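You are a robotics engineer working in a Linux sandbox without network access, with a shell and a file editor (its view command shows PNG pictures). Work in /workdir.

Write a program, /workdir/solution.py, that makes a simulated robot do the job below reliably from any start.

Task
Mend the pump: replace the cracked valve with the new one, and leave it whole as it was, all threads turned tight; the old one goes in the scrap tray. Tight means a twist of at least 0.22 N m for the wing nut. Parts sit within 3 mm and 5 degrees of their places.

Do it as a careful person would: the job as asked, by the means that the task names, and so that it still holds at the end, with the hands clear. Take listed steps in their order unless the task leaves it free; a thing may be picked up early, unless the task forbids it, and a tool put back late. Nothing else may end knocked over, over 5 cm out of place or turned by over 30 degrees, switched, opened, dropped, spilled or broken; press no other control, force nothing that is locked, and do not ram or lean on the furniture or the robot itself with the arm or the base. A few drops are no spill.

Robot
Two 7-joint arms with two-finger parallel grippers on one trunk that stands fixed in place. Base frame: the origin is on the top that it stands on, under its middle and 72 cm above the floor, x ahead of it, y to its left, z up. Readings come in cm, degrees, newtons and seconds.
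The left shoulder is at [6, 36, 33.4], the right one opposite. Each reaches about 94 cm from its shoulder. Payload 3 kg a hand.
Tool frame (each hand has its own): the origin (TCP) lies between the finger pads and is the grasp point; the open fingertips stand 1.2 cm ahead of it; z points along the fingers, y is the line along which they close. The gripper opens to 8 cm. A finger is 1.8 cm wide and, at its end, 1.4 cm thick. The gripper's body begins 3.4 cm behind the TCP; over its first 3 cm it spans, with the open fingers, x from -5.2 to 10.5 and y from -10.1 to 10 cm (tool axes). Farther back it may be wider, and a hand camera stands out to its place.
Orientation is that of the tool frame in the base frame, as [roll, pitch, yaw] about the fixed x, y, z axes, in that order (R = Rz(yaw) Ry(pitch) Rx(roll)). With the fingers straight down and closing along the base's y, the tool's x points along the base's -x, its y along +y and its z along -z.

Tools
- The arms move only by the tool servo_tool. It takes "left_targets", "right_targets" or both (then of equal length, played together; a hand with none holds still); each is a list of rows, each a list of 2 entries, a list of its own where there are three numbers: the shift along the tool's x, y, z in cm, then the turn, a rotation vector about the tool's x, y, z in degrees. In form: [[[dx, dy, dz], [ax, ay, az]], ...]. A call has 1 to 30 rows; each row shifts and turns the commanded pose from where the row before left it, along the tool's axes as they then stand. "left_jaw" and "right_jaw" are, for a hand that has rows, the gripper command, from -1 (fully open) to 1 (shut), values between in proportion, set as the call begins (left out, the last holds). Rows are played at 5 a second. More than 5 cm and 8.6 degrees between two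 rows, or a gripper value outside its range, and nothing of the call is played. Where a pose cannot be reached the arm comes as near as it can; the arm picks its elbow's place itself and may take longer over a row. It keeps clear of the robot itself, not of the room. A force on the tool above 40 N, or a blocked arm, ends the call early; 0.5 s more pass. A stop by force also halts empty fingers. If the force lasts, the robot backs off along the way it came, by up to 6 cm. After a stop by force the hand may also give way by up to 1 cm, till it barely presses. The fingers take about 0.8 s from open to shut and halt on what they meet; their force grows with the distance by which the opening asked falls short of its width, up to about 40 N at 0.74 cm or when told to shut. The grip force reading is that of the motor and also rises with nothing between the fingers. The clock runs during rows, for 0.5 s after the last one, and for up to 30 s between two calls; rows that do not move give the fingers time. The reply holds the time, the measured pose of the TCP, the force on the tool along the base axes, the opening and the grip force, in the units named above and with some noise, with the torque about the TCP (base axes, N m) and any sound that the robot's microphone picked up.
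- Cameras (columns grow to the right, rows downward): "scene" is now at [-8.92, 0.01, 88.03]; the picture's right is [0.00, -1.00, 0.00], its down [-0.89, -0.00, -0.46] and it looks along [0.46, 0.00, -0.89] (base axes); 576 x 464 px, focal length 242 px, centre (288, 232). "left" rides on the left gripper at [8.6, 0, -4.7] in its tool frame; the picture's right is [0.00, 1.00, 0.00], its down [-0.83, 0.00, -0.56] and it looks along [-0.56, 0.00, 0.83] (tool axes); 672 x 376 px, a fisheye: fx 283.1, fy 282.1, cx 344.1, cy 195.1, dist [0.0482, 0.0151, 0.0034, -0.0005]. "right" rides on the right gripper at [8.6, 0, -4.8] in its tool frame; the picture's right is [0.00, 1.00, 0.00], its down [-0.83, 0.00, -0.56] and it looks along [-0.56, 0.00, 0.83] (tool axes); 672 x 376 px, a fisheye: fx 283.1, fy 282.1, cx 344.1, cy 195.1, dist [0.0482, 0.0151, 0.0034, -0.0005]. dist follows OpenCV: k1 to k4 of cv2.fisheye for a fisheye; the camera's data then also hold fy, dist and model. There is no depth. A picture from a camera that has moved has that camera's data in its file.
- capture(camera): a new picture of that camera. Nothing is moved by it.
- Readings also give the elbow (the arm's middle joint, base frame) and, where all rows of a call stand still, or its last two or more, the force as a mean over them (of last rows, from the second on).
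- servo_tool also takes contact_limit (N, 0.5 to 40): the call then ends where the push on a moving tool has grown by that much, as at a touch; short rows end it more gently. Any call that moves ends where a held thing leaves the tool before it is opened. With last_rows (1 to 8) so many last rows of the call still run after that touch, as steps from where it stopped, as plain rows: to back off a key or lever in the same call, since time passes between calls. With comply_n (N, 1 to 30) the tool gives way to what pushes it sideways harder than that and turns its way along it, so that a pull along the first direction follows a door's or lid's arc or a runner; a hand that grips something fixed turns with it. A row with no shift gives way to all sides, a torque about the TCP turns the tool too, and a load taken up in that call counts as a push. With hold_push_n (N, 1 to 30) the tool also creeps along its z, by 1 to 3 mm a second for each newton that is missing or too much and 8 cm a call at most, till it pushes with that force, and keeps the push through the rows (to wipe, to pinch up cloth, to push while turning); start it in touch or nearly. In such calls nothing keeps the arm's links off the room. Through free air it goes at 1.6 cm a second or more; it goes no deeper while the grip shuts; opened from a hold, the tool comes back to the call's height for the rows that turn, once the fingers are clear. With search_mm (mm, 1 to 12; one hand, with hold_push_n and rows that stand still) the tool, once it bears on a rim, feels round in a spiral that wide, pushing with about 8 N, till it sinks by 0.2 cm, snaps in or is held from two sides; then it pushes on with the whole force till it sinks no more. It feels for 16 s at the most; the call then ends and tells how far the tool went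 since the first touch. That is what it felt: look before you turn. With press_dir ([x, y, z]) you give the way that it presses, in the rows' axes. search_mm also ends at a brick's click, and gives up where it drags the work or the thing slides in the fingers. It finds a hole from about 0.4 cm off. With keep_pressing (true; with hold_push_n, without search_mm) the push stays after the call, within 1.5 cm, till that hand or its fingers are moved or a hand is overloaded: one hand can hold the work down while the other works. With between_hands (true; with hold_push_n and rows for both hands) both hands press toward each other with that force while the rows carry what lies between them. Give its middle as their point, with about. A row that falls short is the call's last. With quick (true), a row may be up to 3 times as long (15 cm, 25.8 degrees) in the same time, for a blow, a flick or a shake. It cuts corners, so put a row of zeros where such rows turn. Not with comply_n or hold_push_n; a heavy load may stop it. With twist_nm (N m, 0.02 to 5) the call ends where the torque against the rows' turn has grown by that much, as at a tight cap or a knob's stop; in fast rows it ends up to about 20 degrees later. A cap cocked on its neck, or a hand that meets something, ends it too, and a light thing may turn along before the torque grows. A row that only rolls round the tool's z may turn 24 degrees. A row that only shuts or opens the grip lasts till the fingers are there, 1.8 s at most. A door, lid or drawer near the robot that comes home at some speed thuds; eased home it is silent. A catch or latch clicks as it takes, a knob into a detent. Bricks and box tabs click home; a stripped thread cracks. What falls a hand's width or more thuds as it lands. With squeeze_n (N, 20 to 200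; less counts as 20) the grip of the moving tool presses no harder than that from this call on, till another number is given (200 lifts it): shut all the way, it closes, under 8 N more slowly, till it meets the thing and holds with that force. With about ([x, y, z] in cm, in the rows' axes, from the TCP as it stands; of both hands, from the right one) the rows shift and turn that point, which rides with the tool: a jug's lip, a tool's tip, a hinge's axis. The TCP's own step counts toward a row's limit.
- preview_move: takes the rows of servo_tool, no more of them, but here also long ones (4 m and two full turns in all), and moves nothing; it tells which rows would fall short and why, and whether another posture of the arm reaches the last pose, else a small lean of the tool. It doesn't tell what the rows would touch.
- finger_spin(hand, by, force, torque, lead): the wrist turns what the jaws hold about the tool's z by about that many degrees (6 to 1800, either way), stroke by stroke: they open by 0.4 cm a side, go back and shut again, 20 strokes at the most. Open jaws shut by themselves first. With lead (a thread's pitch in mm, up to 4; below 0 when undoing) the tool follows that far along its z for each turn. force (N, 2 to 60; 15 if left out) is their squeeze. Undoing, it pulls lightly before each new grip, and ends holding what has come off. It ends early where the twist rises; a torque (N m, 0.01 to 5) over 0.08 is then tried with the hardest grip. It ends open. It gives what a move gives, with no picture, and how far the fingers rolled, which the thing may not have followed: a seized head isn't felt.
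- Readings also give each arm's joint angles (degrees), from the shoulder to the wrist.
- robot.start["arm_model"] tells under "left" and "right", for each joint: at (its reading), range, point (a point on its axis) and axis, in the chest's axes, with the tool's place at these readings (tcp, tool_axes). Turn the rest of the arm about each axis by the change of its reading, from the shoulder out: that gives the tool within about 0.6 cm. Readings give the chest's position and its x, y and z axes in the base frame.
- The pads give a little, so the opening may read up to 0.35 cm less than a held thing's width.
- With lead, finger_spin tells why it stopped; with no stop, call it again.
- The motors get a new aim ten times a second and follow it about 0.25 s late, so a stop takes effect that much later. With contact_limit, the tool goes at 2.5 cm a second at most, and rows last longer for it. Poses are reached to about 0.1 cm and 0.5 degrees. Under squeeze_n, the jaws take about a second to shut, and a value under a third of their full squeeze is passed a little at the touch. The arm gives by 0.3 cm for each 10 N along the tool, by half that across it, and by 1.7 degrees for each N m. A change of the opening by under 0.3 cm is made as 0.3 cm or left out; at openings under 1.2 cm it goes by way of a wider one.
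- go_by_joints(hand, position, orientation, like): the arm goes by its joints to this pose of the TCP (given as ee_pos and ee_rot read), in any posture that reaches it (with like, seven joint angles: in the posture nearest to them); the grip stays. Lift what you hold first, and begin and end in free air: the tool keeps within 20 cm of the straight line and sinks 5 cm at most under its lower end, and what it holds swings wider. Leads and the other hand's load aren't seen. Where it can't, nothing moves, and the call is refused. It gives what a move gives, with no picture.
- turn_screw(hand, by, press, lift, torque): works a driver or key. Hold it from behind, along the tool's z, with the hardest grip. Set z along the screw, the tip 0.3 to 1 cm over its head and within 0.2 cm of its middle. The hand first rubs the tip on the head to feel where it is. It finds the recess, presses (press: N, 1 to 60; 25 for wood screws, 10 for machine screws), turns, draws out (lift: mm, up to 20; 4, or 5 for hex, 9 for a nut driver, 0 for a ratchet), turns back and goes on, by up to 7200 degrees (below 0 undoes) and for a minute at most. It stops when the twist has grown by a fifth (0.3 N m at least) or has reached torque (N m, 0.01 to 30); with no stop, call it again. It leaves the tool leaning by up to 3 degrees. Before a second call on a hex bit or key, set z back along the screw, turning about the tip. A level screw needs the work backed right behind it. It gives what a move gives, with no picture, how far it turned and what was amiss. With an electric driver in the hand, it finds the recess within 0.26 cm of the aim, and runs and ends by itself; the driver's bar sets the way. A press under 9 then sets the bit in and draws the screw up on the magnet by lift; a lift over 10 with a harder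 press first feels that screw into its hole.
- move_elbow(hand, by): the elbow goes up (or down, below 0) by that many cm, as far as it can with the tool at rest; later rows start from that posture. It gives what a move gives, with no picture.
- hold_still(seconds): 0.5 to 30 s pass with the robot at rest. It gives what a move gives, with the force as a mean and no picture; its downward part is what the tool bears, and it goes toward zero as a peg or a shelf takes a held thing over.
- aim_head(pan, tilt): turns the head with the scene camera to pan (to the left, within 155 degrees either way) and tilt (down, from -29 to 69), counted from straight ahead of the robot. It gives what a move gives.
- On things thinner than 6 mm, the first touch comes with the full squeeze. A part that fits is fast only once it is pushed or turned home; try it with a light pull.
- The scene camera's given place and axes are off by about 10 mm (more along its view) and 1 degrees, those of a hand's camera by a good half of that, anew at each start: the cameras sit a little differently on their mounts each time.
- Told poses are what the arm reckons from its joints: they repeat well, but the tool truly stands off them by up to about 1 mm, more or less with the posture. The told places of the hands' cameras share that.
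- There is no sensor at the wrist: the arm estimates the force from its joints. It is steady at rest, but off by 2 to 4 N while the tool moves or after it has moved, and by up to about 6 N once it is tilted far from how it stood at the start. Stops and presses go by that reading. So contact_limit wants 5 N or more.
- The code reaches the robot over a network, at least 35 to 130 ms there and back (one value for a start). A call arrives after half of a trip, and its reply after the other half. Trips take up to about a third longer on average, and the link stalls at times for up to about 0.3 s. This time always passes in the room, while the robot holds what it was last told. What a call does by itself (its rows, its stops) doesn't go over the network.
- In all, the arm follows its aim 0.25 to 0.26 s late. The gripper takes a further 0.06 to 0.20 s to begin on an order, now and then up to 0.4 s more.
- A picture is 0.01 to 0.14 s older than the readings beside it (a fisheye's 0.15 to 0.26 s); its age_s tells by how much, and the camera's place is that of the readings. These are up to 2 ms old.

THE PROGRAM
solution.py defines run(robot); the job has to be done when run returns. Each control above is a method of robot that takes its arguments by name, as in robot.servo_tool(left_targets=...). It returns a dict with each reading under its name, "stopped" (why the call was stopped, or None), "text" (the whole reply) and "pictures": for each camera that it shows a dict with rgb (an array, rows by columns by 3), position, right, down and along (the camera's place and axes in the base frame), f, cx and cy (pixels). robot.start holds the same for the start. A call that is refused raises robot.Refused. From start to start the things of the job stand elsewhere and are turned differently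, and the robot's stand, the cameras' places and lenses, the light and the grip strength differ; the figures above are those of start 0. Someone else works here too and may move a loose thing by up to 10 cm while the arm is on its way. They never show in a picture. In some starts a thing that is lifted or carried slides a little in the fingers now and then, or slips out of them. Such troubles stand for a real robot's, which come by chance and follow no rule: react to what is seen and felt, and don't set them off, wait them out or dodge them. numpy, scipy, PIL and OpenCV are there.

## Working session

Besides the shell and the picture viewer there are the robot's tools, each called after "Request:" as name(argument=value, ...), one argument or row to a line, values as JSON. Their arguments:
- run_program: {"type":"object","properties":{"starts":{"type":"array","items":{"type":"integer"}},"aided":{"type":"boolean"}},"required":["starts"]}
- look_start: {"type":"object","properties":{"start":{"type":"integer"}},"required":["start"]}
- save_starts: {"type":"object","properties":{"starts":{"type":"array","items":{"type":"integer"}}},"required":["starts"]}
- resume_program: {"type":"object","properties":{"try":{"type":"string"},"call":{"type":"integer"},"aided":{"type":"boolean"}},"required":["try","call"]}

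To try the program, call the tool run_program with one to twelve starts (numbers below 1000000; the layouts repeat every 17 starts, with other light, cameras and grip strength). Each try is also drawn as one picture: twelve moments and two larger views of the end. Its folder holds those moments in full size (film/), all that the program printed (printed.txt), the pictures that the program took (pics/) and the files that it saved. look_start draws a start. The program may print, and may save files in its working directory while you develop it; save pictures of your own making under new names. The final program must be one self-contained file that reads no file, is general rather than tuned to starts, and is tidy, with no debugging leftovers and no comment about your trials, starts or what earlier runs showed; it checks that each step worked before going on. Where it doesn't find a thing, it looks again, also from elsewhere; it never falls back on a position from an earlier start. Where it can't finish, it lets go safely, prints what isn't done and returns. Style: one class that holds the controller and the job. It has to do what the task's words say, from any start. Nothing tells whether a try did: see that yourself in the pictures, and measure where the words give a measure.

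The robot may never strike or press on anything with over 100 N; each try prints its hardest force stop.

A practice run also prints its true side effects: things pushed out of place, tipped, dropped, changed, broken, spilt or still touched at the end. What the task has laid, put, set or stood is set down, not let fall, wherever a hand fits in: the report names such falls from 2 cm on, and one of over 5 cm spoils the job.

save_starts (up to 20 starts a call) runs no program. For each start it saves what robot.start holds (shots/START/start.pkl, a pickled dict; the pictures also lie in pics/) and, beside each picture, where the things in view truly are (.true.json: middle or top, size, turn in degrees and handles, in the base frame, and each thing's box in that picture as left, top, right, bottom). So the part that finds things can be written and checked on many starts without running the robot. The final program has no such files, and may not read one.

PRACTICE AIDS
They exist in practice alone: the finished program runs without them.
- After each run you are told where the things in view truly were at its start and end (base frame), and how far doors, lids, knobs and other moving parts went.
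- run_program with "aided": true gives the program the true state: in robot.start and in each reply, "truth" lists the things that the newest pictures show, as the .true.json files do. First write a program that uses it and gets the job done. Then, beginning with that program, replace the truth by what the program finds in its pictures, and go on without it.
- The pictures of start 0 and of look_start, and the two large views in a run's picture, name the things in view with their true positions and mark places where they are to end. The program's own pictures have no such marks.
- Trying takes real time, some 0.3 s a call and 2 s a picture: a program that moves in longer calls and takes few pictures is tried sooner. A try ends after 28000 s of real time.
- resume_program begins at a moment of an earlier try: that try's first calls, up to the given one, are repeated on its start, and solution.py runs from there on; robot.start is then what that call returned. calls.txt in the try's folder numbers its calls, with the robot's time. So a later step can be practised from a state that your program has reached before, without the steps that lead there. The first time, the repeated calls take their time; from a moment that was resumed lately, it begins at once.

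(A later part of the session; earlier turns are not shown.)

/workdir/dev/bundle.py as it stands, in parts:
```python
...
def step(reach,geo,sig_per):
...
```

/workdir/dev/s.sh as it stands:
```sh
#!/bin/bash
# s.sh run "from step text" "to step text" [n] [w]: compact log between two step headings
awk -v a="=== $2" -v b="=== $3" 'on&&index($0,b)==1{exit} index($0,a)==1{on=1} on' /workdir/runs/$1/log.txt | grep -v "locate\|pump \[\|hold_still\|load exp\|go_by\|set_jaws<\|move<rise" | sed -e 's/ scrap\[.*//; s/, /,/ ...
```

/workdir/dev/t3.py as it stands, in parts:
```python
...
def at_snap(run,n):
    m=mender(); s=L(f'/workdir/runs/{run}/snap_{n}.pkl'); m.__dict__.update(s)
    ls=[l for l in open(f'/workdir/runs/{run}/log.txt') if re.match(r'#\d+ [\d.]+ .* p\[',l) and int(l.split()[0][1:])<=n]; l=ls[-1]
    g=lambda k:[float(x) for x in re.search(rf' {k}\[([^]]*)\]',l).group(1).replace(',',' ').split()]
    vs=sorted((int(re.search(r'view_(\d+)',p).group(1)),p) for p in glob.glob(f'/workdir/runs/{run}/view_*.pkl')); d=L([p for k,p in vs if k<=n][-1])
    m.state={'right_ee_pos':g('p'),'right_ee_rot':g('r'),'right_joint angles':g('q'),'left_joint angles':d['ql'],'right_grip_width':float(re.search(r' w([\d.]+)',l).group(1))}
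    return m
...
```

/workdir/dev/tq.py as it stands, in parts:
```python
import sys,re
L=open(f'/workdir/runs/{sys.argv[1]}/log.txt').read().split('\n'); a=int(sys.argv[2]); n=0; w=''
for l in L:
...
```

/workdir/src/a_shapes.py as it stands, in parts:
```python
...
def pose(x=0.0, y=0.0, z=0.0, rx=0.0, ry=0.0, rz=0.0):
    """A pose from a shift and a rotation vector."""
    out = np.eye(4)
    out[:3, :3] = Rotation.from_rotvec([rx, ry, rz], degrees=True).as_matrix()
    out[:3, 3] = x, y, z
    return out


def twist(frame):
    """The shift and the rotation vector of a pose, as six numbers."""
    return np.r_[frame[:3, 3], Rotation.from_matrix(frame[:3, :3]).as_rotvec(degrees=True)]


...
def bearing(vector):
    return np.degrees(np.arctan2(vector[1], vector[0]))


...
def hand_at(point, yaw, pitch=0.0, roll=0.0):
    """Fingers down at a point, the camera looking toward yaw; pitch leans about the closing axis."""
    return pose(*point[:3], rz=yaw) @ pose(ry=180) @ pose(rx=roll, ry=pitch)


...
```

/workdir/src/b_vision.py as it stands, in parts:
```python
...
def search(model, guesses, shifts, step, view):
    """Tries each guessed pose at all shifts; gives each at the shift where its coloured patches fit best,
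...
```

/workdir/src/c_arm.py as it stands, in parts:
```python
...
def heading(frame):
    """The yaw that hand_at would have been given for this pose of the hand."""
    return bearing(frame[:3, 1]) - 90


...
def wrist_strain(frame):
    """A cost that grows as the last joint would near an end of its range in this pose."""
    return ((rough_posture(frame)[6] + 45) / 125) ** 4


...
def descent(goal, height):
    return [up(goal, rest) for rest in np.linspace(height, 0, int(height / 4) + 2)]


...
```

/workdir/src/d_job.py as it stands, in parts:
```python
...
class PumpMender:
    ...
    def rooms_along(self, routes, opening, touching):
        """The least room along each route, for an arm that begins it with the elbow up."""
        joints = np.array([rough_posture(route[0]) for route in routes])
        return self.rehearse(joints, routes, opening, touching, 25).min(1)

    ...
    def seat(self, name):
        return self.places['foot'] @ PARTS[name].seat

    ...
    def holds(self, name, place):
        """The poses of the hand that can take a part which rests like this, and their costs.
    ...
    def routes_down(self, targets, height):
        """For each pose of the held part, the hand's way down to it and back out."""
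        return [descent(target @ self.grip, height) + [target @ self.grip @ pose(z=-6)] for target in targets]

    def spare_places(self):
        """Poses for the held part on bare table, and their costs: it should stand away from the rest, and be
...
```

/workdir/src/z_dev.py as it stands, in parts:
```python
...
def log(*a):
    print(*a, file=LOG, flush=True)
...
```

```bash
cd /workdir; K=new dev/s.sh 028_start155 "put in the new valve" "zzz" 70 170 | grep -v "^#[0-9]* [0-9.]* move<settle"; echo; grep "seat new\|load moved" runs/028_start155/log.txt | sed -n 6,30p
```

```text
=== put in the new valve (snap_162) t=244.2 cpu=26
#164 252.4 pick 21 {jaw-0.75} p[19.89,-6.9,8.34] r[179.8,0.3,-32.3] F[-1.4,-0.4,0.8] Tz0.08 w7.0 
 reach [19.83 -6.81 2.35] yaw 148 lean [ 0. -0.] room 1.3 of 1267
 view_167 new[19.5,-6.9,1.1]/-126/0
 sight new valve [19.49 -6.84 0. ] yaw 55 tilt 0 
#169 255.6 move<take<pick 2 p[19.5,-6.8,5.34] r[-179.9,0.5,-35.4] F[-0.5,-1.2,0.3] Tz0.05 w7.0 
#170 257.4 take<pick<bring 3 {lim12} p[19.43,-6.79,2.39] r[-180.0,-0.1,-35.3] F[-0.1,0.2,0.9] Tz0.19 w7.0 
#171 258.8 take<pick<bring 1 {jaw1.0} p[19.43,-6.8,2.37] r[-179.9,-0.1,-35.3] F[-0.1,0.5,0.8] Tz0.19 w2.5 
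 reach NONE of 1 best room -2.8
#174 265.6 reach 16 p[39.08,9.04,6.44] r[-180.0,0.0,-70.2] F[-0.8,0.5,0.0] Tz0.0 w2.5 
 reach [39.01 9.05 2.37] yaw 110 lean [0.1 0.1] room 2.2 of 306
 view_177 new[39.1,8.9,5.2]/-160/0
 load moved in hand by [-0.01 -0.03 -0.03 0.08 -0.41 0.01]
#178 269.1 move<set_down<put_aside 4 {lim15} p[39.04,9.09,3.32] r[-179.8,-0.7,-70.2] F[1.1,0.5,0.4] Tz0.04 w2.5 
#179 270.6 set_down<put_aside<insert 5 {lim6} p[38.92,9.07,2.34] r[-179.9,-0.6,-69.8] F[0.8,-0.3,2.9] Tz0.02 w2.5 
#181 272.7 move<let_go<set_down 3 p[38.84,9.04,8.26] r[-179.9,-0.6,-69.8] F[-0.5,-1.2,-1.0] Tz0.03 w4.3 
 view_183 new[38.9,9.0,1.1]/-160/0
 sight new valve [38.96 9.06 0. ] yaw 20 tilt 0 
#185 278.0 pick 6 {jaw-0.75} p[38.97,9.05,8.4] r[-179.9,0.1,-63.5] F[-0.3,-0.1,0.8] Tz-0.07 w7.0 
 reach [38.96 9.06 2.35] yaw 116 lean [0. 0.] room 2.4 of 1267
 view_188 new[38.9,9.0,1.1]/-160/0
 sight new valve [38.95 9.05 0. ] yaw 21 tilt 0 
#189 280.4 move<take<pick 2 p[38.97,9.1,5.31] r[-179.8,0.0,-63.5] F[0.5,-0.1,-0.2] Tz0.08 w7.0 
#190 282.1 take<pick<bring 3 {lim12} p[38.94,9.05,2.31] r[179.7,0.3,-63.5] F[0.3,-0.7,-1.2] Tz0.08 w7.0 
#191 283.5 take<pick<bring 1 {jaw1.0} p[38.94,9.05,2.33] r[179.4,0.0,-63.6] F[-0.1,-0.3,-1.0] Tz-0.03 w2.5 
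 reach NONE of 1 best room -2.7
#194 287.6 reach 4 p[39.01,8.94,6.31] r[179.5,0.0,-64.1] F[-0.3,-0.2,-2.4] Tz-0.01 w2.5 
 reach [39.03 8.99 2.33] yaw 116 lean [-0.6 0. ] room 2.8 of 306
 view_197 new[39.0,8.9,5.0]/-161/0
 load moved in hand by [ 0.02 -0.01 -0.06 -0.24 -0.55 0.08]
#198 290.7 move<set_down<put_aside 4 {lim15} p[39.08,9.07,3.3] r[179.6,-0.6,-64.0] F[-0.1,-1.7,-0.1] Tz-0.06 w2.5 
#199 292.3 set_down<put_aside<insert 5 {lim6} p[39.02,9.02,2.33] r[179.5,-0.5,-64.0] F[-0.2,-1.4,2.8] Tz0.02 w2.5 
#201 294.6 move<let_go<set_down 3 p[38.99,9.0,8.2] r[179.6,-0.4,-64.0] F[0.0,-0.7,0.3] Tz-0.17 w4.3 
 view_203 new[39.0,8.9,1.1]/-161/0
 sight new valve [39.04 8.98 0. ] yaw 20 tilt 0 
#205 299.4 pick 4 {jaw-0.75} p[39.05,8.97,8.38] r[-180.0,0.2,-64.5] F[-0.6,-0.9,0.6] Tz-0.14 w7.0 
 reach [39.04 8.98 2.35] yaw 116 lean [0. 0.] room 2.4 of 1267
 view_208 new[39.0,8.9,1.1]/-161/0
 sight new valve [39.05 8.99 0. ] yaw 19 tilt 0 
#209 301.9 move<take<pick 2 p[39.04,9.0,5.29] r[-179.8,-0.1,-64.9] F[-1.9,-2.0,1.0] Tz0.08 w7.0 
#210 303.6 take<pick<bring 3 {lim12} p[39.07,8.98,2.34] r[-179.8,-0.1,-64.9] F[-0.2,0.2,1.5] Tz-0.04 w7.0 
#211 305.0 take<pick<bring 1 {jaw1.0} p[39.07,8.98,2.34] r[-179.8,0.0,-64.9] F[0.0,0.3,1.3] Tz-0.05 w2.48 
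 reach NONE of 1 best room -2.6
#214 308.9 reach 4 p[39.03,8.94,6.39] r[-179.8,0.0,-64.0] F[-0.8,0.6,-1.3] Tz-0.1 w2.48 
 reach [39.04 8.98 2.34] yaw 116 lean [0.2 0. ] room 2.8 of 306
 view_217 new[39.1,8.9,5.1]/-160/0
 load moved in hand by [ 0.02 -0.04 0. 0.02 -0.47 -0.19]
#218 312.0 move<set_down<put_aside 4 {lim15} p[39.05,8.95,3.33] r[179.9,-0.5,-64.1] F[-1.5,0.6,0.6] Tz0.04 w2.48 
#219 313.6 set_down<put_aside<insert 5 {lim6} p[39.0,9.04,2.37] r[-179.8,-0.4,-64.1] F[-1.8,0.1,2.1] Tz0.15 w2.48 
#221 315.9 move<let_go<set_down 3 p[38.87,9.02,8.26] r[-179.8,-0.3,-64.1] F[-0.9,0.5,0.0] Tz0.02 w4.28 
 view_223 new[39.0,9.0,1.1]/-160/0
 sight new valve [39. 9.02 0. ] yaw 20 tilt 0 
#225 320.9 pick 4 {jaw-0.75} p[38.99,9.04,8.39] r[-179.8,-0.3,-64.1] F[-1.5,0.2,-0.2] Tz0.01 w6.97 
 reach [39. 9.02 2.35] yaw 116 lean [-0. 0.] room 2.4 of 1267
 view_228 new[39.0,9.0,1.1]/-160/0
 sight new valve [39.02 9.07 0. ] yaw 20 tilt 0 
#229 323.3 move<take<pick 2 p[39.08,9.06,5.36] r[179.8,0.0,-64.1] F[0.2,-0.3,-0.1] Tz0.02 w6.97 
#230 325.0 take<pick<bring 4 {lim12} p[39.03,9.05,2.29] r[-180.0,0.3,-64.1] F[-1.1,-0.1,0.7] Tz0.02 w6.97 
#231 326.4 take<pick<bring 1 {jaw1.0} p[39.0,9.06,2.4] r[-180.0,0.3,-63.7] F[-0.8,-0.3,2.9] Tz0.04 w2.5 
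 reach NONE of 1 best room -2.6
#234 330.4 reach 4 p[38.97,9.05,6.4] r[-180.0,0.3,-63.7] F[-0.9,-0.2,-2.8] Tz-0.07 w2.5 
 reach [39.03 8.99 2.4 ] yaw 116 lean [ 0. -0.3] room 2.7 of 306
 view_237 new[39.0,9.0,5.0]/-160/0
 load moved in hand by [ 0.03 -0.03 -0.03 -0.16 -0.48 -0.41]
#238 333.5 move<set_down<put_aside 4 {lim15} p[39.08,8.96,3.34] r[-179.8,-0.4,-64.2] F[-1.2,-0.8,0.9] Tz0.08 w2.5 
#239 335.1 set_down<put_aside<insert 5 {lim6} p[39.01,9.08,2.4] r[-179.9,-0.4,-64.2] F[-0.8,-1.3,1.8] Tz0.07 w2.5 
#241 337.4 move<let_go<set_down 3 p[38.91,8.99,8.35] r[-179.9,-0.4,-64.2] F[-0.1,-2.3,-0.5] Tz-0.15 w4.3 
 view_243 new[39.0,9.0,1.1]/-161/0
 sight new valve [39.05 9.07 0. ] yaw 19 tilt 0 

      load moved in hand by [-0.01 -0.03 -0.03  0.08 -0.41  0.01]
      load moved in hand by [ 0.02 -0.01 -0.06 -0.24 -0.55  0.08]
      load moved in hand by [ 0.02 -0.04  0.    0.02 -0.47 -0.19]
      load moved in hand by [ 0.03 -0.03 -0.03 -0.16 -0.48 -0.41]
      load moved in hand by [ 0.02 -0.04 -0.02 -0.03 -0.53 -0.23]
      load moved in hand by [ 0.01 -0.03 -0.03 -0.06 -0.48 -0.09]
      load moved in hand by [ 0.01 -0.02 -0.03 -0.09 -0.4   0.05]
      load moved in hand by [ 0.01 -0.    0.01 -0.16 -0.45  0.2 ]
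      load moved in hand by [-0.   -0.02 -0.04 -0.12 -0.49  0.34]
      load moved in hand by [-0.   -0.01 -0.04 -0.16 -0.53  0.11]
      load moved in hand by [ 0.01 -0.02 -0.04 -0.16 -0.6  -0.02]
      load moved in hand by [-0.01 -0.02 -0.04 -0.1  -0.39  0.23]
      load moved in hand by [ 0.01 -0.04 -0.07 -0.05 -0.37  0.3 ]
      load moved in hand by [-0.02 -0.03 -0.04 -0.05 -0.45  0.02]
      load moved in hand by [-0.01 -0.04 -0.05 -0.   -0.38  0.02]
      load moved in hand by [ 0.01 -0.04 -0.03 -0.06 -0.56 -0.1 ]
      load moved in hand by [-0.01 -0.03 -0.05  0.05 -0.49  0.13]
      load moved in hand by [-0.   -0.01 -0.06 -0.14 -0.58 -0.07]
      load moved in hand by [ 0.    0.   -0.05 -0.16 -0.56 -0.31]
      load moved in hand by [ 0.   -0.03 -0.01 -0.11 -0.51 -0.01]
      load moved in hand by [-0.01 -0.02 -0.04 -0.14 -0.5  -0.05]
      load moved in hand by [ 0.03 -0.01 -0.02 -0.41 -0.5  -0.13]
```

```bash
cd /workdir; K=barrel dev/s.sh 028_start146 "take out the barrel" "zzz" 400 170 | grep -v "^#[0-9]* [0-9.]* move<settle" | awk '/=== /{print; next} /view_/{if($2!=""&&$2!=p){print; p=$2}; next} /sight barrel|!!!|load moved|STOP/{print}' | head -50
```

```text
=== take out the barrel (snap_122) t=194.0 cpu=17
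 view_127 barrel[8.9,15.0,12.6]/-90/0
 view_138 barrel[38.5,7.7,11.2]/-100/0
 load moved in hand by [-0.02 0.01 -0.01 -0.07 -0.29 0.06]
 view_144 barrel[38.5,7.4,7.3]/-101/0
 sight barrel [41.55 6.81 0. ] yaw 80 tilt 0 
=== scrap the old valve (snap_144) t=227.1 cpu=22
 load moved in hand by [ 0.01 0.03 -0.02 -0.14 -0.04 0.08]
=== put in the new valve (snap_170) t=265.7 cpu=25
 view_179 barrel[29.1,12.6,5.9]/-119/87
 load moved in hand by [ 0.01 -0.01 -0.09 -0.08 -0.28 0.12]
 load moved in hand by [ 0.01 -0.05 0.02 -0.15 0.2 0.17]
#198 311.9 lower<insert<bring 6 {lim7} p[11.97,15.11,7.36] r[-179.6,0.5,-131.3] F[0.5,-0.4,1.1] Tz-0.02 w2.48 STOP stopped in row 6 : the force on the tool changed by as 
 load moved in hand by [ 0. 0.03 -0.02 -0.1 0.03 0.01]
=== put in the barrel (snap_204) t=318.1 cpu=30
 sight barrel NONE 
 sight barrel [23.33 16.58 2.48] yaw 61 tilt 87 upset
 sight barrel [23.43 16.66 2.34] yaw 61 tilt 86 upset
 view_225 barrel[44.0,4.7,10.7]/-7/32
 load moved in hand by [-0. -0. -0. 0.18 0. 0.19]
#226 365.5 move<set_down<put_aside 3 {lim15} p[42.91,4.86,14.65] r[179.6,56.0,-103.7] F[-0.8,2.0,-2.0] Tz0.18 w1.69 STOP stopped in row 3 : the force on the tool changed 
!!! RuntimeError("the hand did not get where it should (stopped in row 3 : the force on the tool changed by as much as was asked; 
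=== put in the barrel (snap_230) t=370.0 cpu=48
 view_235 barrel[43.7,3.6,10.8]/-6/42
 load moved in hand by [-0. 0. -0.01 0.21 0.07 0.03]
#236 381.2 move<set_down<put_aside 4 {lim15} p[42.85,4.96,14.72] r[179.3,55.7,-103.7] F[1.0,1.0,-3.7] Tz0.36 w1.69 STOP stopped in row 4 : the force on the tool changed b
!!! RuntimeError("the hand did not get where it should (stopped in row 4 : the force on the tool changed by as much as was asked; 
=== put in the barrel (snap_237) t=382.0 cpu=54
 view_242 barrel[43.6,3.6,10.8]/-5/43
 load moved in hand by [-0. -0.02 -0.01 0.15 -0.06 0.19]
#243 393.3 move<set_down<put_aside 3 {lim15} p[42.92,4.95,14.67] r[178.8,55.9,-104.1] F[1.1,1.5,-5.0] Tz0.26 w1.69 STOP stopped in row 3 : the force on the tool changed b
!!! RuntimeError("the hand did not get where it should (stopped in row 3 : the force on the tool changed by as much as was asked; 
=== put in the barrel (snap_244) t=394.1 cpu=60
 view_249 barrel[43.5,3.4,10.8]/-5/45
 load moved in hand by [ 0. -0.01 -0.01 0.25 -0.15 0.33]
#250 405.2 move<set_down<put_aside 3 {lim15} p[42.88,5.0,14.53] r[179.6,55.6,-102.6] F[1.3,1.0,-4.4] Tz0.27 w1.69 STOP stopped in row 3 : the force on the tool changed by
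!!! RuntimeError("the hand did not get where it should (stopped in row 3 : the force on the tool changed by as much as was asked; 
=== put in the barrel (snap_251) t=406.1 cpu=66
 view_256 barrel[43.6,3.2,10.9]/-4/48
 load moved in hand by [ 0. 0.01 -0.01 0.21 -0.17 0.03]
#257 417.1 move<set_down<put_aside 3 {lim15} p[42.88,4.99,14.48] r[179.3,55.5,-103.0] F[1.7,1.8,-1.7] Tz0.35 w1.69 STOP stopped in row 3 : the force on the tool changed b
!!! RuntimeError("the hand did not get where it should (stopped in row 3 : the force on the tool changed by as much as was asked; 
 view_263 barrel[43.5,3.2,11.0]/-4/48
 load moved in hand by [-0. -0. -0.01 0.28 -0.04 0.08]
#264 428.9 move<set_down<put_aside 4 {lim15} p[42.91,4.93,14.48] r[179.2,55.6,-103.1] F[1.2,1.4,-3.3] Tz0.33 w1.69 STOP stopped in row 4 : the force on the tool passed it
 view_271 barrel[43.5,3.1,11.0]/-3/49
 load moved in hand by [-0. -0.01 -0. 0.37 -0.06 -0.14]
#272 442.0 move<set_down<put_aside 4 {lim15} p[42.92,4.97,14.46] r[178.7,55.4,-103.0] F[0.3,1.8,-3.2] Tz0.16 w1.69 STOP stopped in row 4 : the force on the tool changed b
 load moved in hand by [-0. 0. -0.01 0.19 -0.07 -0.17]
#281 456.4 move<set_down<put_aside 4 {lim15} p[42.87,5.04,14.46] r[178.3,55.1,-103.3] F[1.1,0.9,-2.9] Tz0.28 w1.69 STOP stopped in row 4 : the force on the tool changed b
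```

```bash
cd /workdir; cat dev/t3.py | head -20; K=barrel dev/s.sh 028_start146 "scrap the old" "put in the barrel" 22 130; echo; K=barrel dev/s.sh 028_start155 "take out the barrel" "put in the new" 400 130 | grep "view_.*barrel\|sight barrel\|reach \[\|==="; echo; K=plu dev/s.sh 028_start102 "put in the plunger" "zzz" 16 150
```

```text
exec(open('/workdir/dev/off.py').read())
import re
def at_snap(run,n):
    m=mender(); s=L(f'/workdir/runs/{run}/snap_{n}.pkl'); m.__dict__.update(s)
    ls=[l for l in open(f'/workdir/runs/{run}/log.txt') if re.match(r'#\d+ [\d.]+ .* p\[',l) and int(l.split()[0][1:])<=n]; l=ls[-1]
    g=lambda k:[float(x) for x in re.search(rf' {k}\[([^]]*)\]',l).group(1).replace(',',' ').split()]
    vs=sorted((int(re.search(r'view_(\d+)',p).group(1)),p) for p in glob.glob(f'/workdir/runs/{run}/view_*.pkl')); d=L([p for k,p in vs if k<=n][-1])
    m.state={'right_ee_pos':g('p'),'right_ee_rot':g('r'),'right_joint angles':g('q'),'left_joint angles':d['ql'],'right_grip_width':float(re.search(r' w([\d.]+)',l).group(1))}
    return m
if __name__=='__main__':
  for run,n in (('019_start103',191),('019_start113',179)):
    m=at_snap(run,n); print(twist(m.tool),heading(m.tool),m.joints,m.room(m.joints[None],m.width,()))
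    target=hand_at((17.4,-2.5,8.35),100)
    for h in (12,19,26,33):
      for b in (0,12):
        w=swing_over(m.tool,target,wrap(100-heading(m.tool)),h,b); print(h,b,m.rehearse(m.joints[None],[w],m.width)[0].round(1))
=== scrap the old valve (snap_144) t=227.1 cpu=22
#146 232.6 reach 13 {jaw0.05} p[12.02,14.9,24.38] r[179.7,0.0,-47.6] F[-0.5,0.0,0.1] Tz0.02 w3.82 
 reach [12.03 14.93 7.35] yaw 132 lean [0. 0.] room 0.9 of 60
 view_149 barrel[38.5,7.4,7.3]/-101/0
#150 236.5 move<take<pull_out 8 p[12.05,14.95,10.34] r[-179.7,0.0,-47.7] F[-0.7,-1.6,0.4] Tz0.04 w3.82 
#151 238.4 take<pull_out<bring 3 {lim12} p[12.05,14.94,7.35] r[-179.7,0.0,-47.7] F[0.2,-1.1,0.4] Tz0.06 w3.82 
#152 239.6 take<pull_out<bring 1 {jaw1.0} p[12.05,14.95,7.37] r[-179.7,0.0,-47.7] F[0.3,-0.8,0.4] Tz0.06 w2.48 
#153 240.8 pull_out<bring<go 3 {lim25} p[12.01,14.95,8.58] r[-179.7,0.0,-47.7] F[-0.5,-0.6,-0.8] Tz-0.02 w2.48 
#154 243.1 move<pull_out<bring 8 p[12.17,14.99,24.29] r[-179.7,0.0,-47.7] F[0.2,-0.5,-0.5] Tz0.08 w2.48 
#156 250.4 reach 28 p[1.62,-18.43,11.95] r[179.8,-38.0,-49.6] F[-2.7,0.0,-0.6] Tz0.32 w2.48 
 reach [ 1.59 -18.37 3.81] yaw 130 lean [-0. 38.] room 0.8 of 1440
 view_162 barrel[38.5,7.4,7.3]/-101/0
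 sight tray [ 3.72 -20.94 0. ] yaw 1 tilt 0 
 view_164 barrel[38.5,7.4,7.3]/-101/0
 load moved in hand by [ 0.01 0.03 -0.02 -0.14 -0.04 0.08]
#165 260.8 move<set_down<scrap 8 {lim15} p[1.38,-18.69,4.71] r[180.0,-37.7,-49.8] F[-1.3,-0.8,-0.3] Tz0.25 w2.48 
#166 262.3 set_down<scrap<bring 4 {lim6} p[1.33,-18.7,3.81] r[-179.5,-38.1,-50.1] F[-2.2,0.4,-0.3] Tz0.24 w2.48 
#168 264.6 move<let_go<set_down 3 p[-1.06,-15.88,8.5] r[-179.9,-38.4,-49.8] F[-2.0,-1.1,-0.5] Tz0.25 w4.28 
 view_170 barrel[38.5,7.4,7.3]/-101/0
 sight old valve [ 2.35 -19.77 0.4 ] yaw 81 tilt 0 
=== put in the new valve (snap_170) t=265.7 cpu=25
#172 276.0 pick 30 {jaw-0.75} p[25.0,-2.97,14.13] r[177.0,-1.7,5.8] F[-1.8,-1.0,0.0] Tz0.01 w6.98 

=== take out the barrel (snap_118) t=180.7 cpu=17
 reach [11.98 15.02 18.3 ] yaw 132 lean [0. 0.] room 0.9 of 4
 view_123 barrel[8.9,15.0,12.6]/-90/0
 reach [34.56 -8.1 12.86] yaw 122 lean [-0.3 -0.1] room 3.8 of 306
 view_133 barrel[31.5,-7.5,11.2]/-101/0
 view_139 barrel[31.6,-7.6,7.3]/-100/0
 sight barrel [34.69 -8.09 0. ] yaw 81 tilt 0 
=== scrap the old valve (snap_139) t=210.9 cpu=22
 reach [12.02 15.04 7.35] yaw 132 lean [0. 0.] room 0.9 of 60
 view_144 barrel[31.6,-7.6,7.3]/-100/0
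 reach [ 5.4 -19.46 3.88] yaw 70 lean [-0. 45.] room 0.8 of 1440
 view_154 barrel[31.6,-7.6,7.3]/-100/0
 view_156 barrel[31.6,-7.6,7.3]/-100/0
 view_162 barrel[31.6,-7.6,7.3]/-100/0

=== put in the plunger (snap_449) t=667.1 cpu=68
#451 672.5 pick 18 {jaw-0.5} p[42.23,-29.94,20.76] r[179.9,0.3,-99.8] F[0.0,-0.4,0.2] Tz0.21 w5.98 
 reach [ 42.12 -30.01 14.9 ] yaw 80 lean [-0. 0.] room 1.3 of 45
 view_456 plunger[42.2,-30.0,8.1]/-100/0
 sight plunger [ 42.14 -29.97 0. ] yaw 80 tilt 0 
#457 677.6 move<take<pick 2 p[42.1,-30.01,17.87] r[-180.0,0.3,-99.8] F[1.8,-0.3,0.4] Tz0.15 w5.98 
#458 679.4 take<pick<bring 3 {lim12} p[42.15,-29.96,14.85] r[-180.0,-0.2,-100.3] F[-0.4,-0.7,1.3] Tz0.19 w5.98 
#459 680.5 take<pick<bring 1 {jaw1.0} p[42.14,-29.96,14.83] r[-180.0,-0.2,-100.3] F[-0.2,-0.6,1.4] Tz0.2 w1.71 
#462 684.0 insert 18 p[39.06,-12.09,25.54] r[-179.9,-0.2,-96.7] F[-0.7,-1.1,0.8] Tz0.06 w0.0 STOP stopped in row 8 : the held thing left the tool; 
!!! RuntimeError('the plunger slipped out of the fingers') ['bring:1450','insert:1298','approach:1586','approach:830','travel:678','play:669','call:65
#463 684.8 back_off<<module><_run_code 1 p[39.06,-12.12,25.51] r[-180.0,-0.1,-96.6] F[-0.7,-1.2,1.2] Tz0.1 w0.0 
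=== put in the plunger (snap_464) t=685.9 cpu=70
 view_466 plunger[14.0,-68.2,-69.1]/-65/87
 sight plunger NONE upset
#468 692.4 outlooks 6 {jaw1.0} p[38.1,-20.07,21.96] r[179.9,0.0,-96.6] F[-1.3,0.2,-0.4] Tz0.13 w0.0 
 reach [ 38.17 -20.05 22. ] yaw 83 lean [ 0. -0.] room 4.0 of 9
```

```bash
cd /workdir; cat > dev/moved.py <<'EOF'
"""moved.py glob: things that changed place between views while no finger was on them"""
import sys,glob,re,numpy as np
for lg in sorted(glob.glob(f'/workdir/runs/{sys.argv[1]}/log.txt')):
    last={}; step=''; touched=set()
    for l in open(lg):
        if l.startswith('==='): step=l[4:].split(' (')[0]
        if 'take<' in l and "jaw': 1.0" in l:
            p=np.array(eval(re.search(r'p(\[[^]]*\])',l)[1]))
            if last:
                k=min(last,key=lambda k:np.linalg.norm(last[k][0][:2]-p[:2])); held=k; touched.add(k)
        if ('let_go' in l or 'slipped out' in l): last={k:v for k,v in last.items() if k not in touched}; touched=set(); 
        if l.startswith('   view_'):
            for k,c,y,t in re.findall(r'(barrel|plunger|new|scrap|cra)(\[[^]]*\])/(-?\d+)/(\d+)',l):
                c=np.array(eval(c))
                if k in last and k not in touched and np.linalg.norm(c-last[k][0])>1.5 and last[k][0][2]<9 and c[2]<9:
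                    print(lg[14:26],k,last[k][2],last[k][0],last[k][1],'->',l.split()[0],c,y,t,'|',step)
                last[k]=(c,(y,t),l.split()[0]+':'+step.replace(' the ',' '))
EOF
python dev/moved.py '02[3458]_*' | cut -c1-190
```

```text
023_start143 cra view_284:put in barrel [ 19.  -12.2   1.5] ('-124', '0') -> view_294 [ 10.1 -15.7   1.5] -150 0 | put in the barrel
023_start143 scrap view_284:put in barrel [ 18.8 -12.4   0.4] ('-47', '0') -> view_294 [ 13.  -18.3   0.4] -76 0 | put in the barrel
024_start142 plunger view_528:put in plunger [ 29.1 -47.7 -69.2] ('-119', '85') -> view_533 [ 28.2 -49.2 -69.2] -119 85 | put in the plunger
025_start146 barrel view_197:scrap old valve [38.5 -8.6  7.3] ('-100', '0') -> view_206 [40.4 -7.2  7.3] 0 180 | put in the new valve
028_start102 plunger view_466:put in plunger [ 14.  -68.2 -69.1] ('-65', '87') -> view_471 [ 22.8 -79.3 -69.1] 66 84 | put in the plunger
028_start115 plunger view_479:put in plunger [18.6 -8.   2.8] ('-153', '85') -> view_484 [21.4 -6.1  2.8] -148 85 | put in the plunger
028_start146 barrel view_170:scrap old valve [38.5  7.4  7.3] ('-101', '0') -> view_179 [29.1 12.6  5.9] -119 87 | put in the new valve
```

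```bash
cd /workdir; cat > dev/falls.py <<'EOF'
import sys,glob,re,numpy as np
key=sys.argv[2]; lab={'plunger':'plunger','barrel':'barrel'}[key]
for lg in sorted(glob.glob(f'/workdir/runs/{sys.argv[1]}/log.txt')):
    L=open(lg).readlines(); p=None
    for i,l in enumerate(L):
        m=re.search(r' p(\[[^]]*\])',l)
        if m and l[0]=='#': p=np.array(eval(m[1]))
        if (l.startswith('!!!') and key+' slipped' in l) or (l.startswith('DROP') and key in l):
            seen=[x for k in L[i:i+45] if k.startswith('   view_') for x in re.findall(lab+r'(\[[^]]*\])/(-?\d+)/(\d+)',k)][:2]
            if seen: c=np.array(eval(seen[-1][0])); print(lg[14:26],l[:4],p.round(),'->',c.round(),'tilt',seen[-1][2],'moved %.0f'%np.linalg.norm((c-p)[:2]))
EOF
python dev/falls.py '0[12]*' plunger; python dev/falls.py '0[12]*' barrel
cat > /tmp/t.py <<'EOF'
__name__='x'
exec(open('/workdir/dev/t3.py').read())
m=at_snap('028_start155',162)
print('wall',m.wall,{k:(twist(v)[[0,1,2]].round(1).tolist(),round(bearing(v[:3,0]))) for k,v in m.places.items()})
print([round(heading(g)) for g in m.seat_grips['valve']])
m.places.pop('new valve')
print([(y,round(m.rooms_along([descent(m.seat('new valve')@hand_at((0,0,2.35),y),17)],3.8,m.fitted)[0],1)) for y in range(0,360,12)])
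EOF
python /tmp/t.py; grep "reach \[" runs/028_start155/log.txt | sed -n 14,16p
```

```text
022_start120 DROP [39. -8. 44.] -> [44.  3.  3.] tilt 85 moved 12
022_start120 !!!  [39. -8. 44.] -> [44.  3.  3.] tilt 85 moved 12
022_start121 DROP [30.  3. 44.] -> [11. -4.  3.] tilt 85 moved 20
022_start121 !!!  [30.  3. 44.] -> [11. -4.  3.] tilt 85 moved 20
022_start122 DROP [25.  8. 44.] -> [38.  4.  3.] tilt 85 moved 14
022_start122 !!!  [25.  8. 44.] -> [38.  4.  3.] tilt 85 moved 14
022_start123 DROP [ 40. -29.  44.] -> [ 47. -30.   3.] tilt 85 moved 7
022_start123 !!!  [ 40. -29.  44.] -> [ 47. -30.   3.] tilt 85 moved 7
022_start124 DROP [33.  0. 44.] -> [29.  5.  8.] tilt 0 moved 6
022_start124 !!!  [33.  0. 44.] -> [29.  5.  8.] tilt 0 moved 6
022_start125 DROP [39. -8. 44.] -> [25.  5.  3.] tilt 85 moved 19
022_start125 !!!  [39. -8. 44.] -> [25.  5.  3.] tilt 85 moved 19
022_start126 DROP [22. 10. 44.] -> [-78.  33. -69.] tilt 85 moved 103
022_start126 !!!  [22. 10. 44.] -> [-78.  33. -69.] tilt 85 moved 103
022_start127 DROP [ 40. -14.  44.] -> [21.  1.  3.] tilt 85 moved 25
022_start127 !!!  [ 40. -14.  44.] -> [21.  1.  3.] tilt 85 moved 25
022_start128 DROP [38. -8. 44.] -> [24. -8.  3.] tilt 85 moved 15
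022_start128 !!!  [38. -8. 44.] -> [24. -8.  3.] tilt 85 moved 15
022_start129 DROP [33.  0. 44.] -> [ 38. -20.   3.] tilt 85 moved 20
022_start129 !!!  [33.  0. 44.] -> [ 38. -20.   3.] tilt 85 moved 20
022_start130 DROP [34.  1. 44.] -> [22. -8.  3.] tilt 85 moved 15
022_start130 !!!  [34.  1. 44.] -> [22. -8.  3.] tilt 85 moved 15
022_start131 DROP [ 42. -15.  44.] -> [29. -8.  3.] tilt 85 moved 15
022_start131 !!!  [ 42. -15.  44.] -> [29. -8.  3.] tilt 85 moved 15
023_start132 DROP [ 37. -14.  37.] -> [49. -8.  3.] tilt 85 moved 13
023_start132 !!!  [ 37. -14.  37.] -> [49. -8.  3.] tilt 85 moved 13
023_start134 DROP [39. -3. 37.] -> [49. 15.  3.] tilt 85 moved 21
023_start134 !!!  [39. -3. 37.] -> [49. 15.  3.] tilt 85 moved 21
024_start142 !!!  [ 38. -42.  31.] -> [ 28. -49. -69.] tilt 85 moved 12
025_start145 !!!  [38. -8. 26.] -> [ 52. -17.   3.] tilt 85 moved 17
025_start148 !!!  [41. -7. 27.] -> [29. -1.  3.] tilt 85 moved 14
025_start148 !!!  [ 42. -38.   6.] -> [ 44. -32.   3.] tilt 85 moved 6
025_start148 !!!  [ 42. -27.  11.] -> [ 43. -26.   3.] tilt 85 moved 1
025_start152 !!!  [ 42. -30.  19.] -> [ 42. -27.   8.] tilt 0 moved 3
025_start155 !!!  [ 42. -20.  23.] -> [ 58. -14.   3.] tilt 163 moved 18
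028_start102 !!!  [ 39. -12.  26.] -> [ 23. -79. -69.] tilt 84 moved 69
028_start115 !!!  [30. 10. 32.] -> [45.  8.  3.] tilt 85 moved 15
028_start115 !!!  [ 46. -19.   6.] -> [21. -6.  3.] tilt 85 moved 27
028_start158 !!!  [ 38. -17.  23.] -> [ 39. -22.   8.] tilt 0 moved 5
019_start102 !!!  [17. 10. 29.] -> [14. 10. 13.] tilt 0 moved 3
022_start120 DROP [34.  0. 25.] -> [27.  5.  7.] tilt 0 moved 8
022_start120 !!!  [34.  0. 25.] -> [27.  5.  7.] tilt 0 moved 8
022_start121 DROP [33. -2. 25.] -> [27.  3.  7.] tilt 0 moved 8
022_start121 !!!  [33. -2. 25.] -> [27.  3.  7.] tilt 0 moved 8
022_start122 DROP [22. 11. 32.] -> [22. -5.  6.] tilt 87 moved 16
022_start122 !!!  [22. 11. 32.] -> [22. -5.  6.] tilt 87 moved 16
022_start124 DROP [25.  8. 35.] -> [39.  0.  6.] tilt 87 moved 16
022_start124 !!!  [25.  8. 35.] -> [39.  0.  6.] tilt 87 moved 16
022_start125 DROP [34. -2. 25.] -> [31.  2.  3.] tilt 70 moved 5
022_start125 !!!  [34. -2. 25.] -> [31.  2.  3.] tilt 70 moved 5
022_start127 DROP [26.  6. 29.] -> [44. 12.  7.] tilt 180 moved 19
022_start127 !!!  [26.  6. 29.] -> [44. 12.  7.] tilt 180 moved 19
022_start128 DROP [30.  5. 28.] -> [20. 24.  3.] tilt 69 moved 21
022_start128 !!!  [30.  5. 28.] -> [20. 24.  3.] tilt 69 moved 21
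022_start129 DROP [31.  1. 27.] -> [22.  8.  7.] tilt 0 moved 11
022_start129 !!!  [31.  1. 27.] -> [22.  8.  7.] tilt 0 moved 11
022_start130 DROP [31.  5. 29.] -> [24.  9.  7.] tilt 0 moved 8
022_start130 !!!  [31.  5. 29.] -> [24.  9.  7.] tilt 0 moved 8
022_start131 DROP [ 48. -14.  18.] -> [42. -7.  7.] tilt 0 moved 9
022_start131 !!!  [ 48. -14.  18.] -> [42. -7.  7.] tilt 0 moved 9
023_start132 DROP [45. -6. 23.] -> [38.  7.  3.] tilt 70 moved 15
023_start132 !!!  [45. -6. 23.] -> [38.  7.  3.] tilt 70 moved 15
023_start132 !!!  [ 49. -19.  17.] -> [ 47. -24.   3.] tilt 70 moved 6
023_start132 DROP [42.  0. 35.] -> [34.  1.  3.] tilt 70 moved 8
023_start132 !!!  [42.  0. 35.] -> [34.  1.  3.] tilt 70 moved 8
023_start135 DROP [ 42. -11.  20.] -> [35. -4.  7.] tilt 0 moved 10
023_start135 !!!  [ 42. -11.  20.] -> [35. -4.  7.] tilt 0 moved 10
023_start135 DROP [32.  4. 35.] -> [29.  1.  3.] tilt 70 moved 4
023_start135 !!!  [32.  4. 35.] -> [29.  1.  3.] tilt 70 moved 4
023_start136 DROP [24.  7. 35.] -> [20.  5.  5.] tilt 48 moved 5
023_start136 !!!  [24.  7. 35.] -> [20.  5.  5.] tilt 48 moved 5
023_start139 DROP [25.  9. 31.] -> [36.  4.  6.] tilt 87 moved 12
023_start139 !!!  [25.  9. 31.] -> [36.  4.  6.] tilt 87 moved 12
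023_start139 !!!  [ 43. -16.  13.] -> [ 39. -17.   7.] tilt 180 moved 4
023_start141 DROP [ 43. -12.  35.] -> [ 42. -20.   7.] tilt 0 moved 8
023_start141 !!!  [ 43. -12.  35.] -> [ 42. -20.   7.] tilt 0 moved 8
023_start143 DROP [36. -2. 35.] -> [ 16. -21.   8.] tilt 175 moved 27
023_start143 !!!  [36. -2. 35.] -> [ 16. -21.   8.] tilt 175 moved 27
028_start110 !!!  [41. -8. 16.] -> [39. -8.  7.] tilt 0 moved 3
028_start115 !!!  [17. 20. 21.] -> [14. 20. 13.] tilt 0 moved 3
wall 56.0 {'board': ([12.1, 15.0, -0.0], 90), 'foot': ([12.1, 15.0, -0.0], 90), 'leaflet': ([30.9, 41.4, 0.0], 105), 'new valve': ([19.8, -6.8, 0.0], -140), 'tray': ([4.0, -20.8, 0.0], 0), 'plunger': ([36.9, -29.0, 0.0], 81), 'near nut': ([34.0, 2.0, 0.0], 81), 'far nut': ([41.0, -3.1, 0.0], 81), 'barrel': ([34.7, -8.1, 0.0], 81), 'old valve': ([4.1, -20.3, 0.4], 18)}
[42, 36, 42, -222, -216, -42, -36]
[(0, np.float64(-1.2)), (12, np.float64(-0.5)), (24, np.float64(0.1)), (36, np.float64(0.8)), (48, np.float64(0.4)), (60, np.float64(-0.7)), (72, np.float64(-1.6)), (84, np.float64(-2.6)), (96, np.float64(-2.6)), (108, np.float64(-1.6)), (120, np.float64(-0.7)), (132, np.float64(0.4)), (144, np.float64(0.8)), (156, np.float64(0.1)), (168, np.float64(-0.5)), (180, np.float64(-1.2)), (192, np.float64(-0.5)), (204, np.float64(-9.0)), (216, np.float64(-9.0)), (228, np.float64(-9.0)), (240, np.float64(-0.7)), (252, np.float64(-1.6)), (264, np.float64(-2.6)), (276, np.float64(-2.6)), (288, np.float64(-1.6)), (300, np.float64(-0.7)), (312, np.float64(0.4)), (324, np.float64(0.8)), (336, np.float64(0.1)), (348, np.float64(-0.5))]
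      reach [12.02 15.04  7.35] yaw 132 lean [0. 0.] room 0.9 of 60 cpu 0.5
      reach [  5.4  -19.46   3.88] yaw 70 lean [-0. 45.] room 0.8 of 1440 cpu 1.1
      reach [19.83 -6.81  2.35] yaw 148 lean [ 0. -0.] room 1.3 of 1267 cpu 2.0
```

```bash
cd /workdir; cat > /tmp/t.py <<'EOF'
__name__='x'
exec(open('/workdir/dev/t3.py').read())
m=at_snap('028_start155',162); m.places.pop('new valve'); m.held='new valve'; m.grip=hand_at((0,0,2.35),96); m.state['right_grip_width']=2.5
T,c=m.spare_places(); r=m.rooms_along(m.routes_down(T,4.0),2.5,['table']); ws=[wrist_strain(t@m.grip) for t in T]
ag=m.rooms_along([[t@m.seat_grips['valve'][0]] for t in T],2.5,['table'])
tot=np.array(c)+ws-r.clip(max=2.5)-30*r.clip(max=.3)
print(sorted({tuple(t[:2,3].round()) for t in T}).__repr__().replace('np.float64',''))
for i in np.argsort(tot)[:8]: print(T[i][:2,3].round(),round(bearing(T[i][:3,0])),'cost %.1f room %.1f again %.1f tot %.1f'%(c[i],r[i],ag[i],tot[i]))
m.held=None; m.places['new valve']=pose(39,9,0,rz=20)
H,C=m.holds('new valve',m.places['new valve']); R=m.rooms_along([[h@pose(z=-k) for k in (6,3,0)] for h in H[:7]],7.0,['new valve','table']); print([(round(heading(h))%360,round(x,1),round(wrist_strain(h),1)) for h,x in zip(H[:7],R)].__repr__().replace('np.float64',''))
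EOF
python /tmp/t.py
```

```text
[((25.0), (2.0)), ((26.0), (6.0)), ((27.0), (11.0)), ((29.0), (12.0)), ((30.0), (9.0)), ((31.0), (8.0)), ((32.0), (9.0)), ((35.0), (12.0)), ((37.0), (7.0)), ((38.0), (7.0)), ((39.0), (9.0)), ((42.0), (8.0)), ((42.0), (13.0)), ((43.0), (4.0)), ((43.0), (8.0)), ((44.0), (8.0)), ((45.0), (6.0))]
[39.  9.] 20 cost 2.0 room 2.8 again 1.8 tot -9.5
[42.  8.] 0 cost 2.1 room 3.0 again 2.2 tot -9.4
[43.  8.] 0 cost 2.2 room 2.4 again 2.2 tot -9.2
[42. 13.] 40 cost 2.6 room 3.4 again 2.9 tot -8.9
[35. 12.] 20 cost 2.1 room 1.9 again 2.0 tot -8.8
[42. 13.] 60 cost 2.7 room 3.2 again 3.5 tot -8.7
[42. 13.] -20 cost 2.5 room 2.2 again 1.8 tot -8.7
[26.  6.] -20 cost 1.4 room 1.0 again 2.0 tot -8.6
[(62, (-1.5), (0.0)), (56, (-0.9), (0.0)), (62, (-1.5), (0.0)), (158, (-1.1), (0.1)), (164, (-1.2), (0.1)), (338, (-1.1), (0.9)), (344, (-1.2), (0.7))]
```

```bash
cd /workdir; cat >> /tmp/t.py <<'EOF'
h=H[0]
for held in (None,'new valve'):
    m.held=held
    if held: m.places.pop('new valve')
    print(held,[[round(float(m.rooms_along([[h@pose(z=-k)]],w,['new valve','table'])[0]),1) for k in (6,3,0)] for w in (2.5,7)])
for n in list(m.places):
    P=m.places.pop(n); print(n,round(float(m.rooms_along([[h@pose(z=-k) for k in (6,3,0)]],7,['table'])[0]),1),end='; '); m.places[n]=P
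EOF
python /tmp/t.py | tail -3
```

```text
None [[-1.5, -1.0, 1.8], [-1.5, -1.0, 1.8]]
new valve [[-1.5, -1.0, 1.8], [-1.5, -1.0, 1.8]]
board -1.5; foot -1.5; leaflet -1.5; tray -1.5; plunger -1.5; near nut -1.5; far nut -1.5; barrel 3.2; old valve -1.5; 
```

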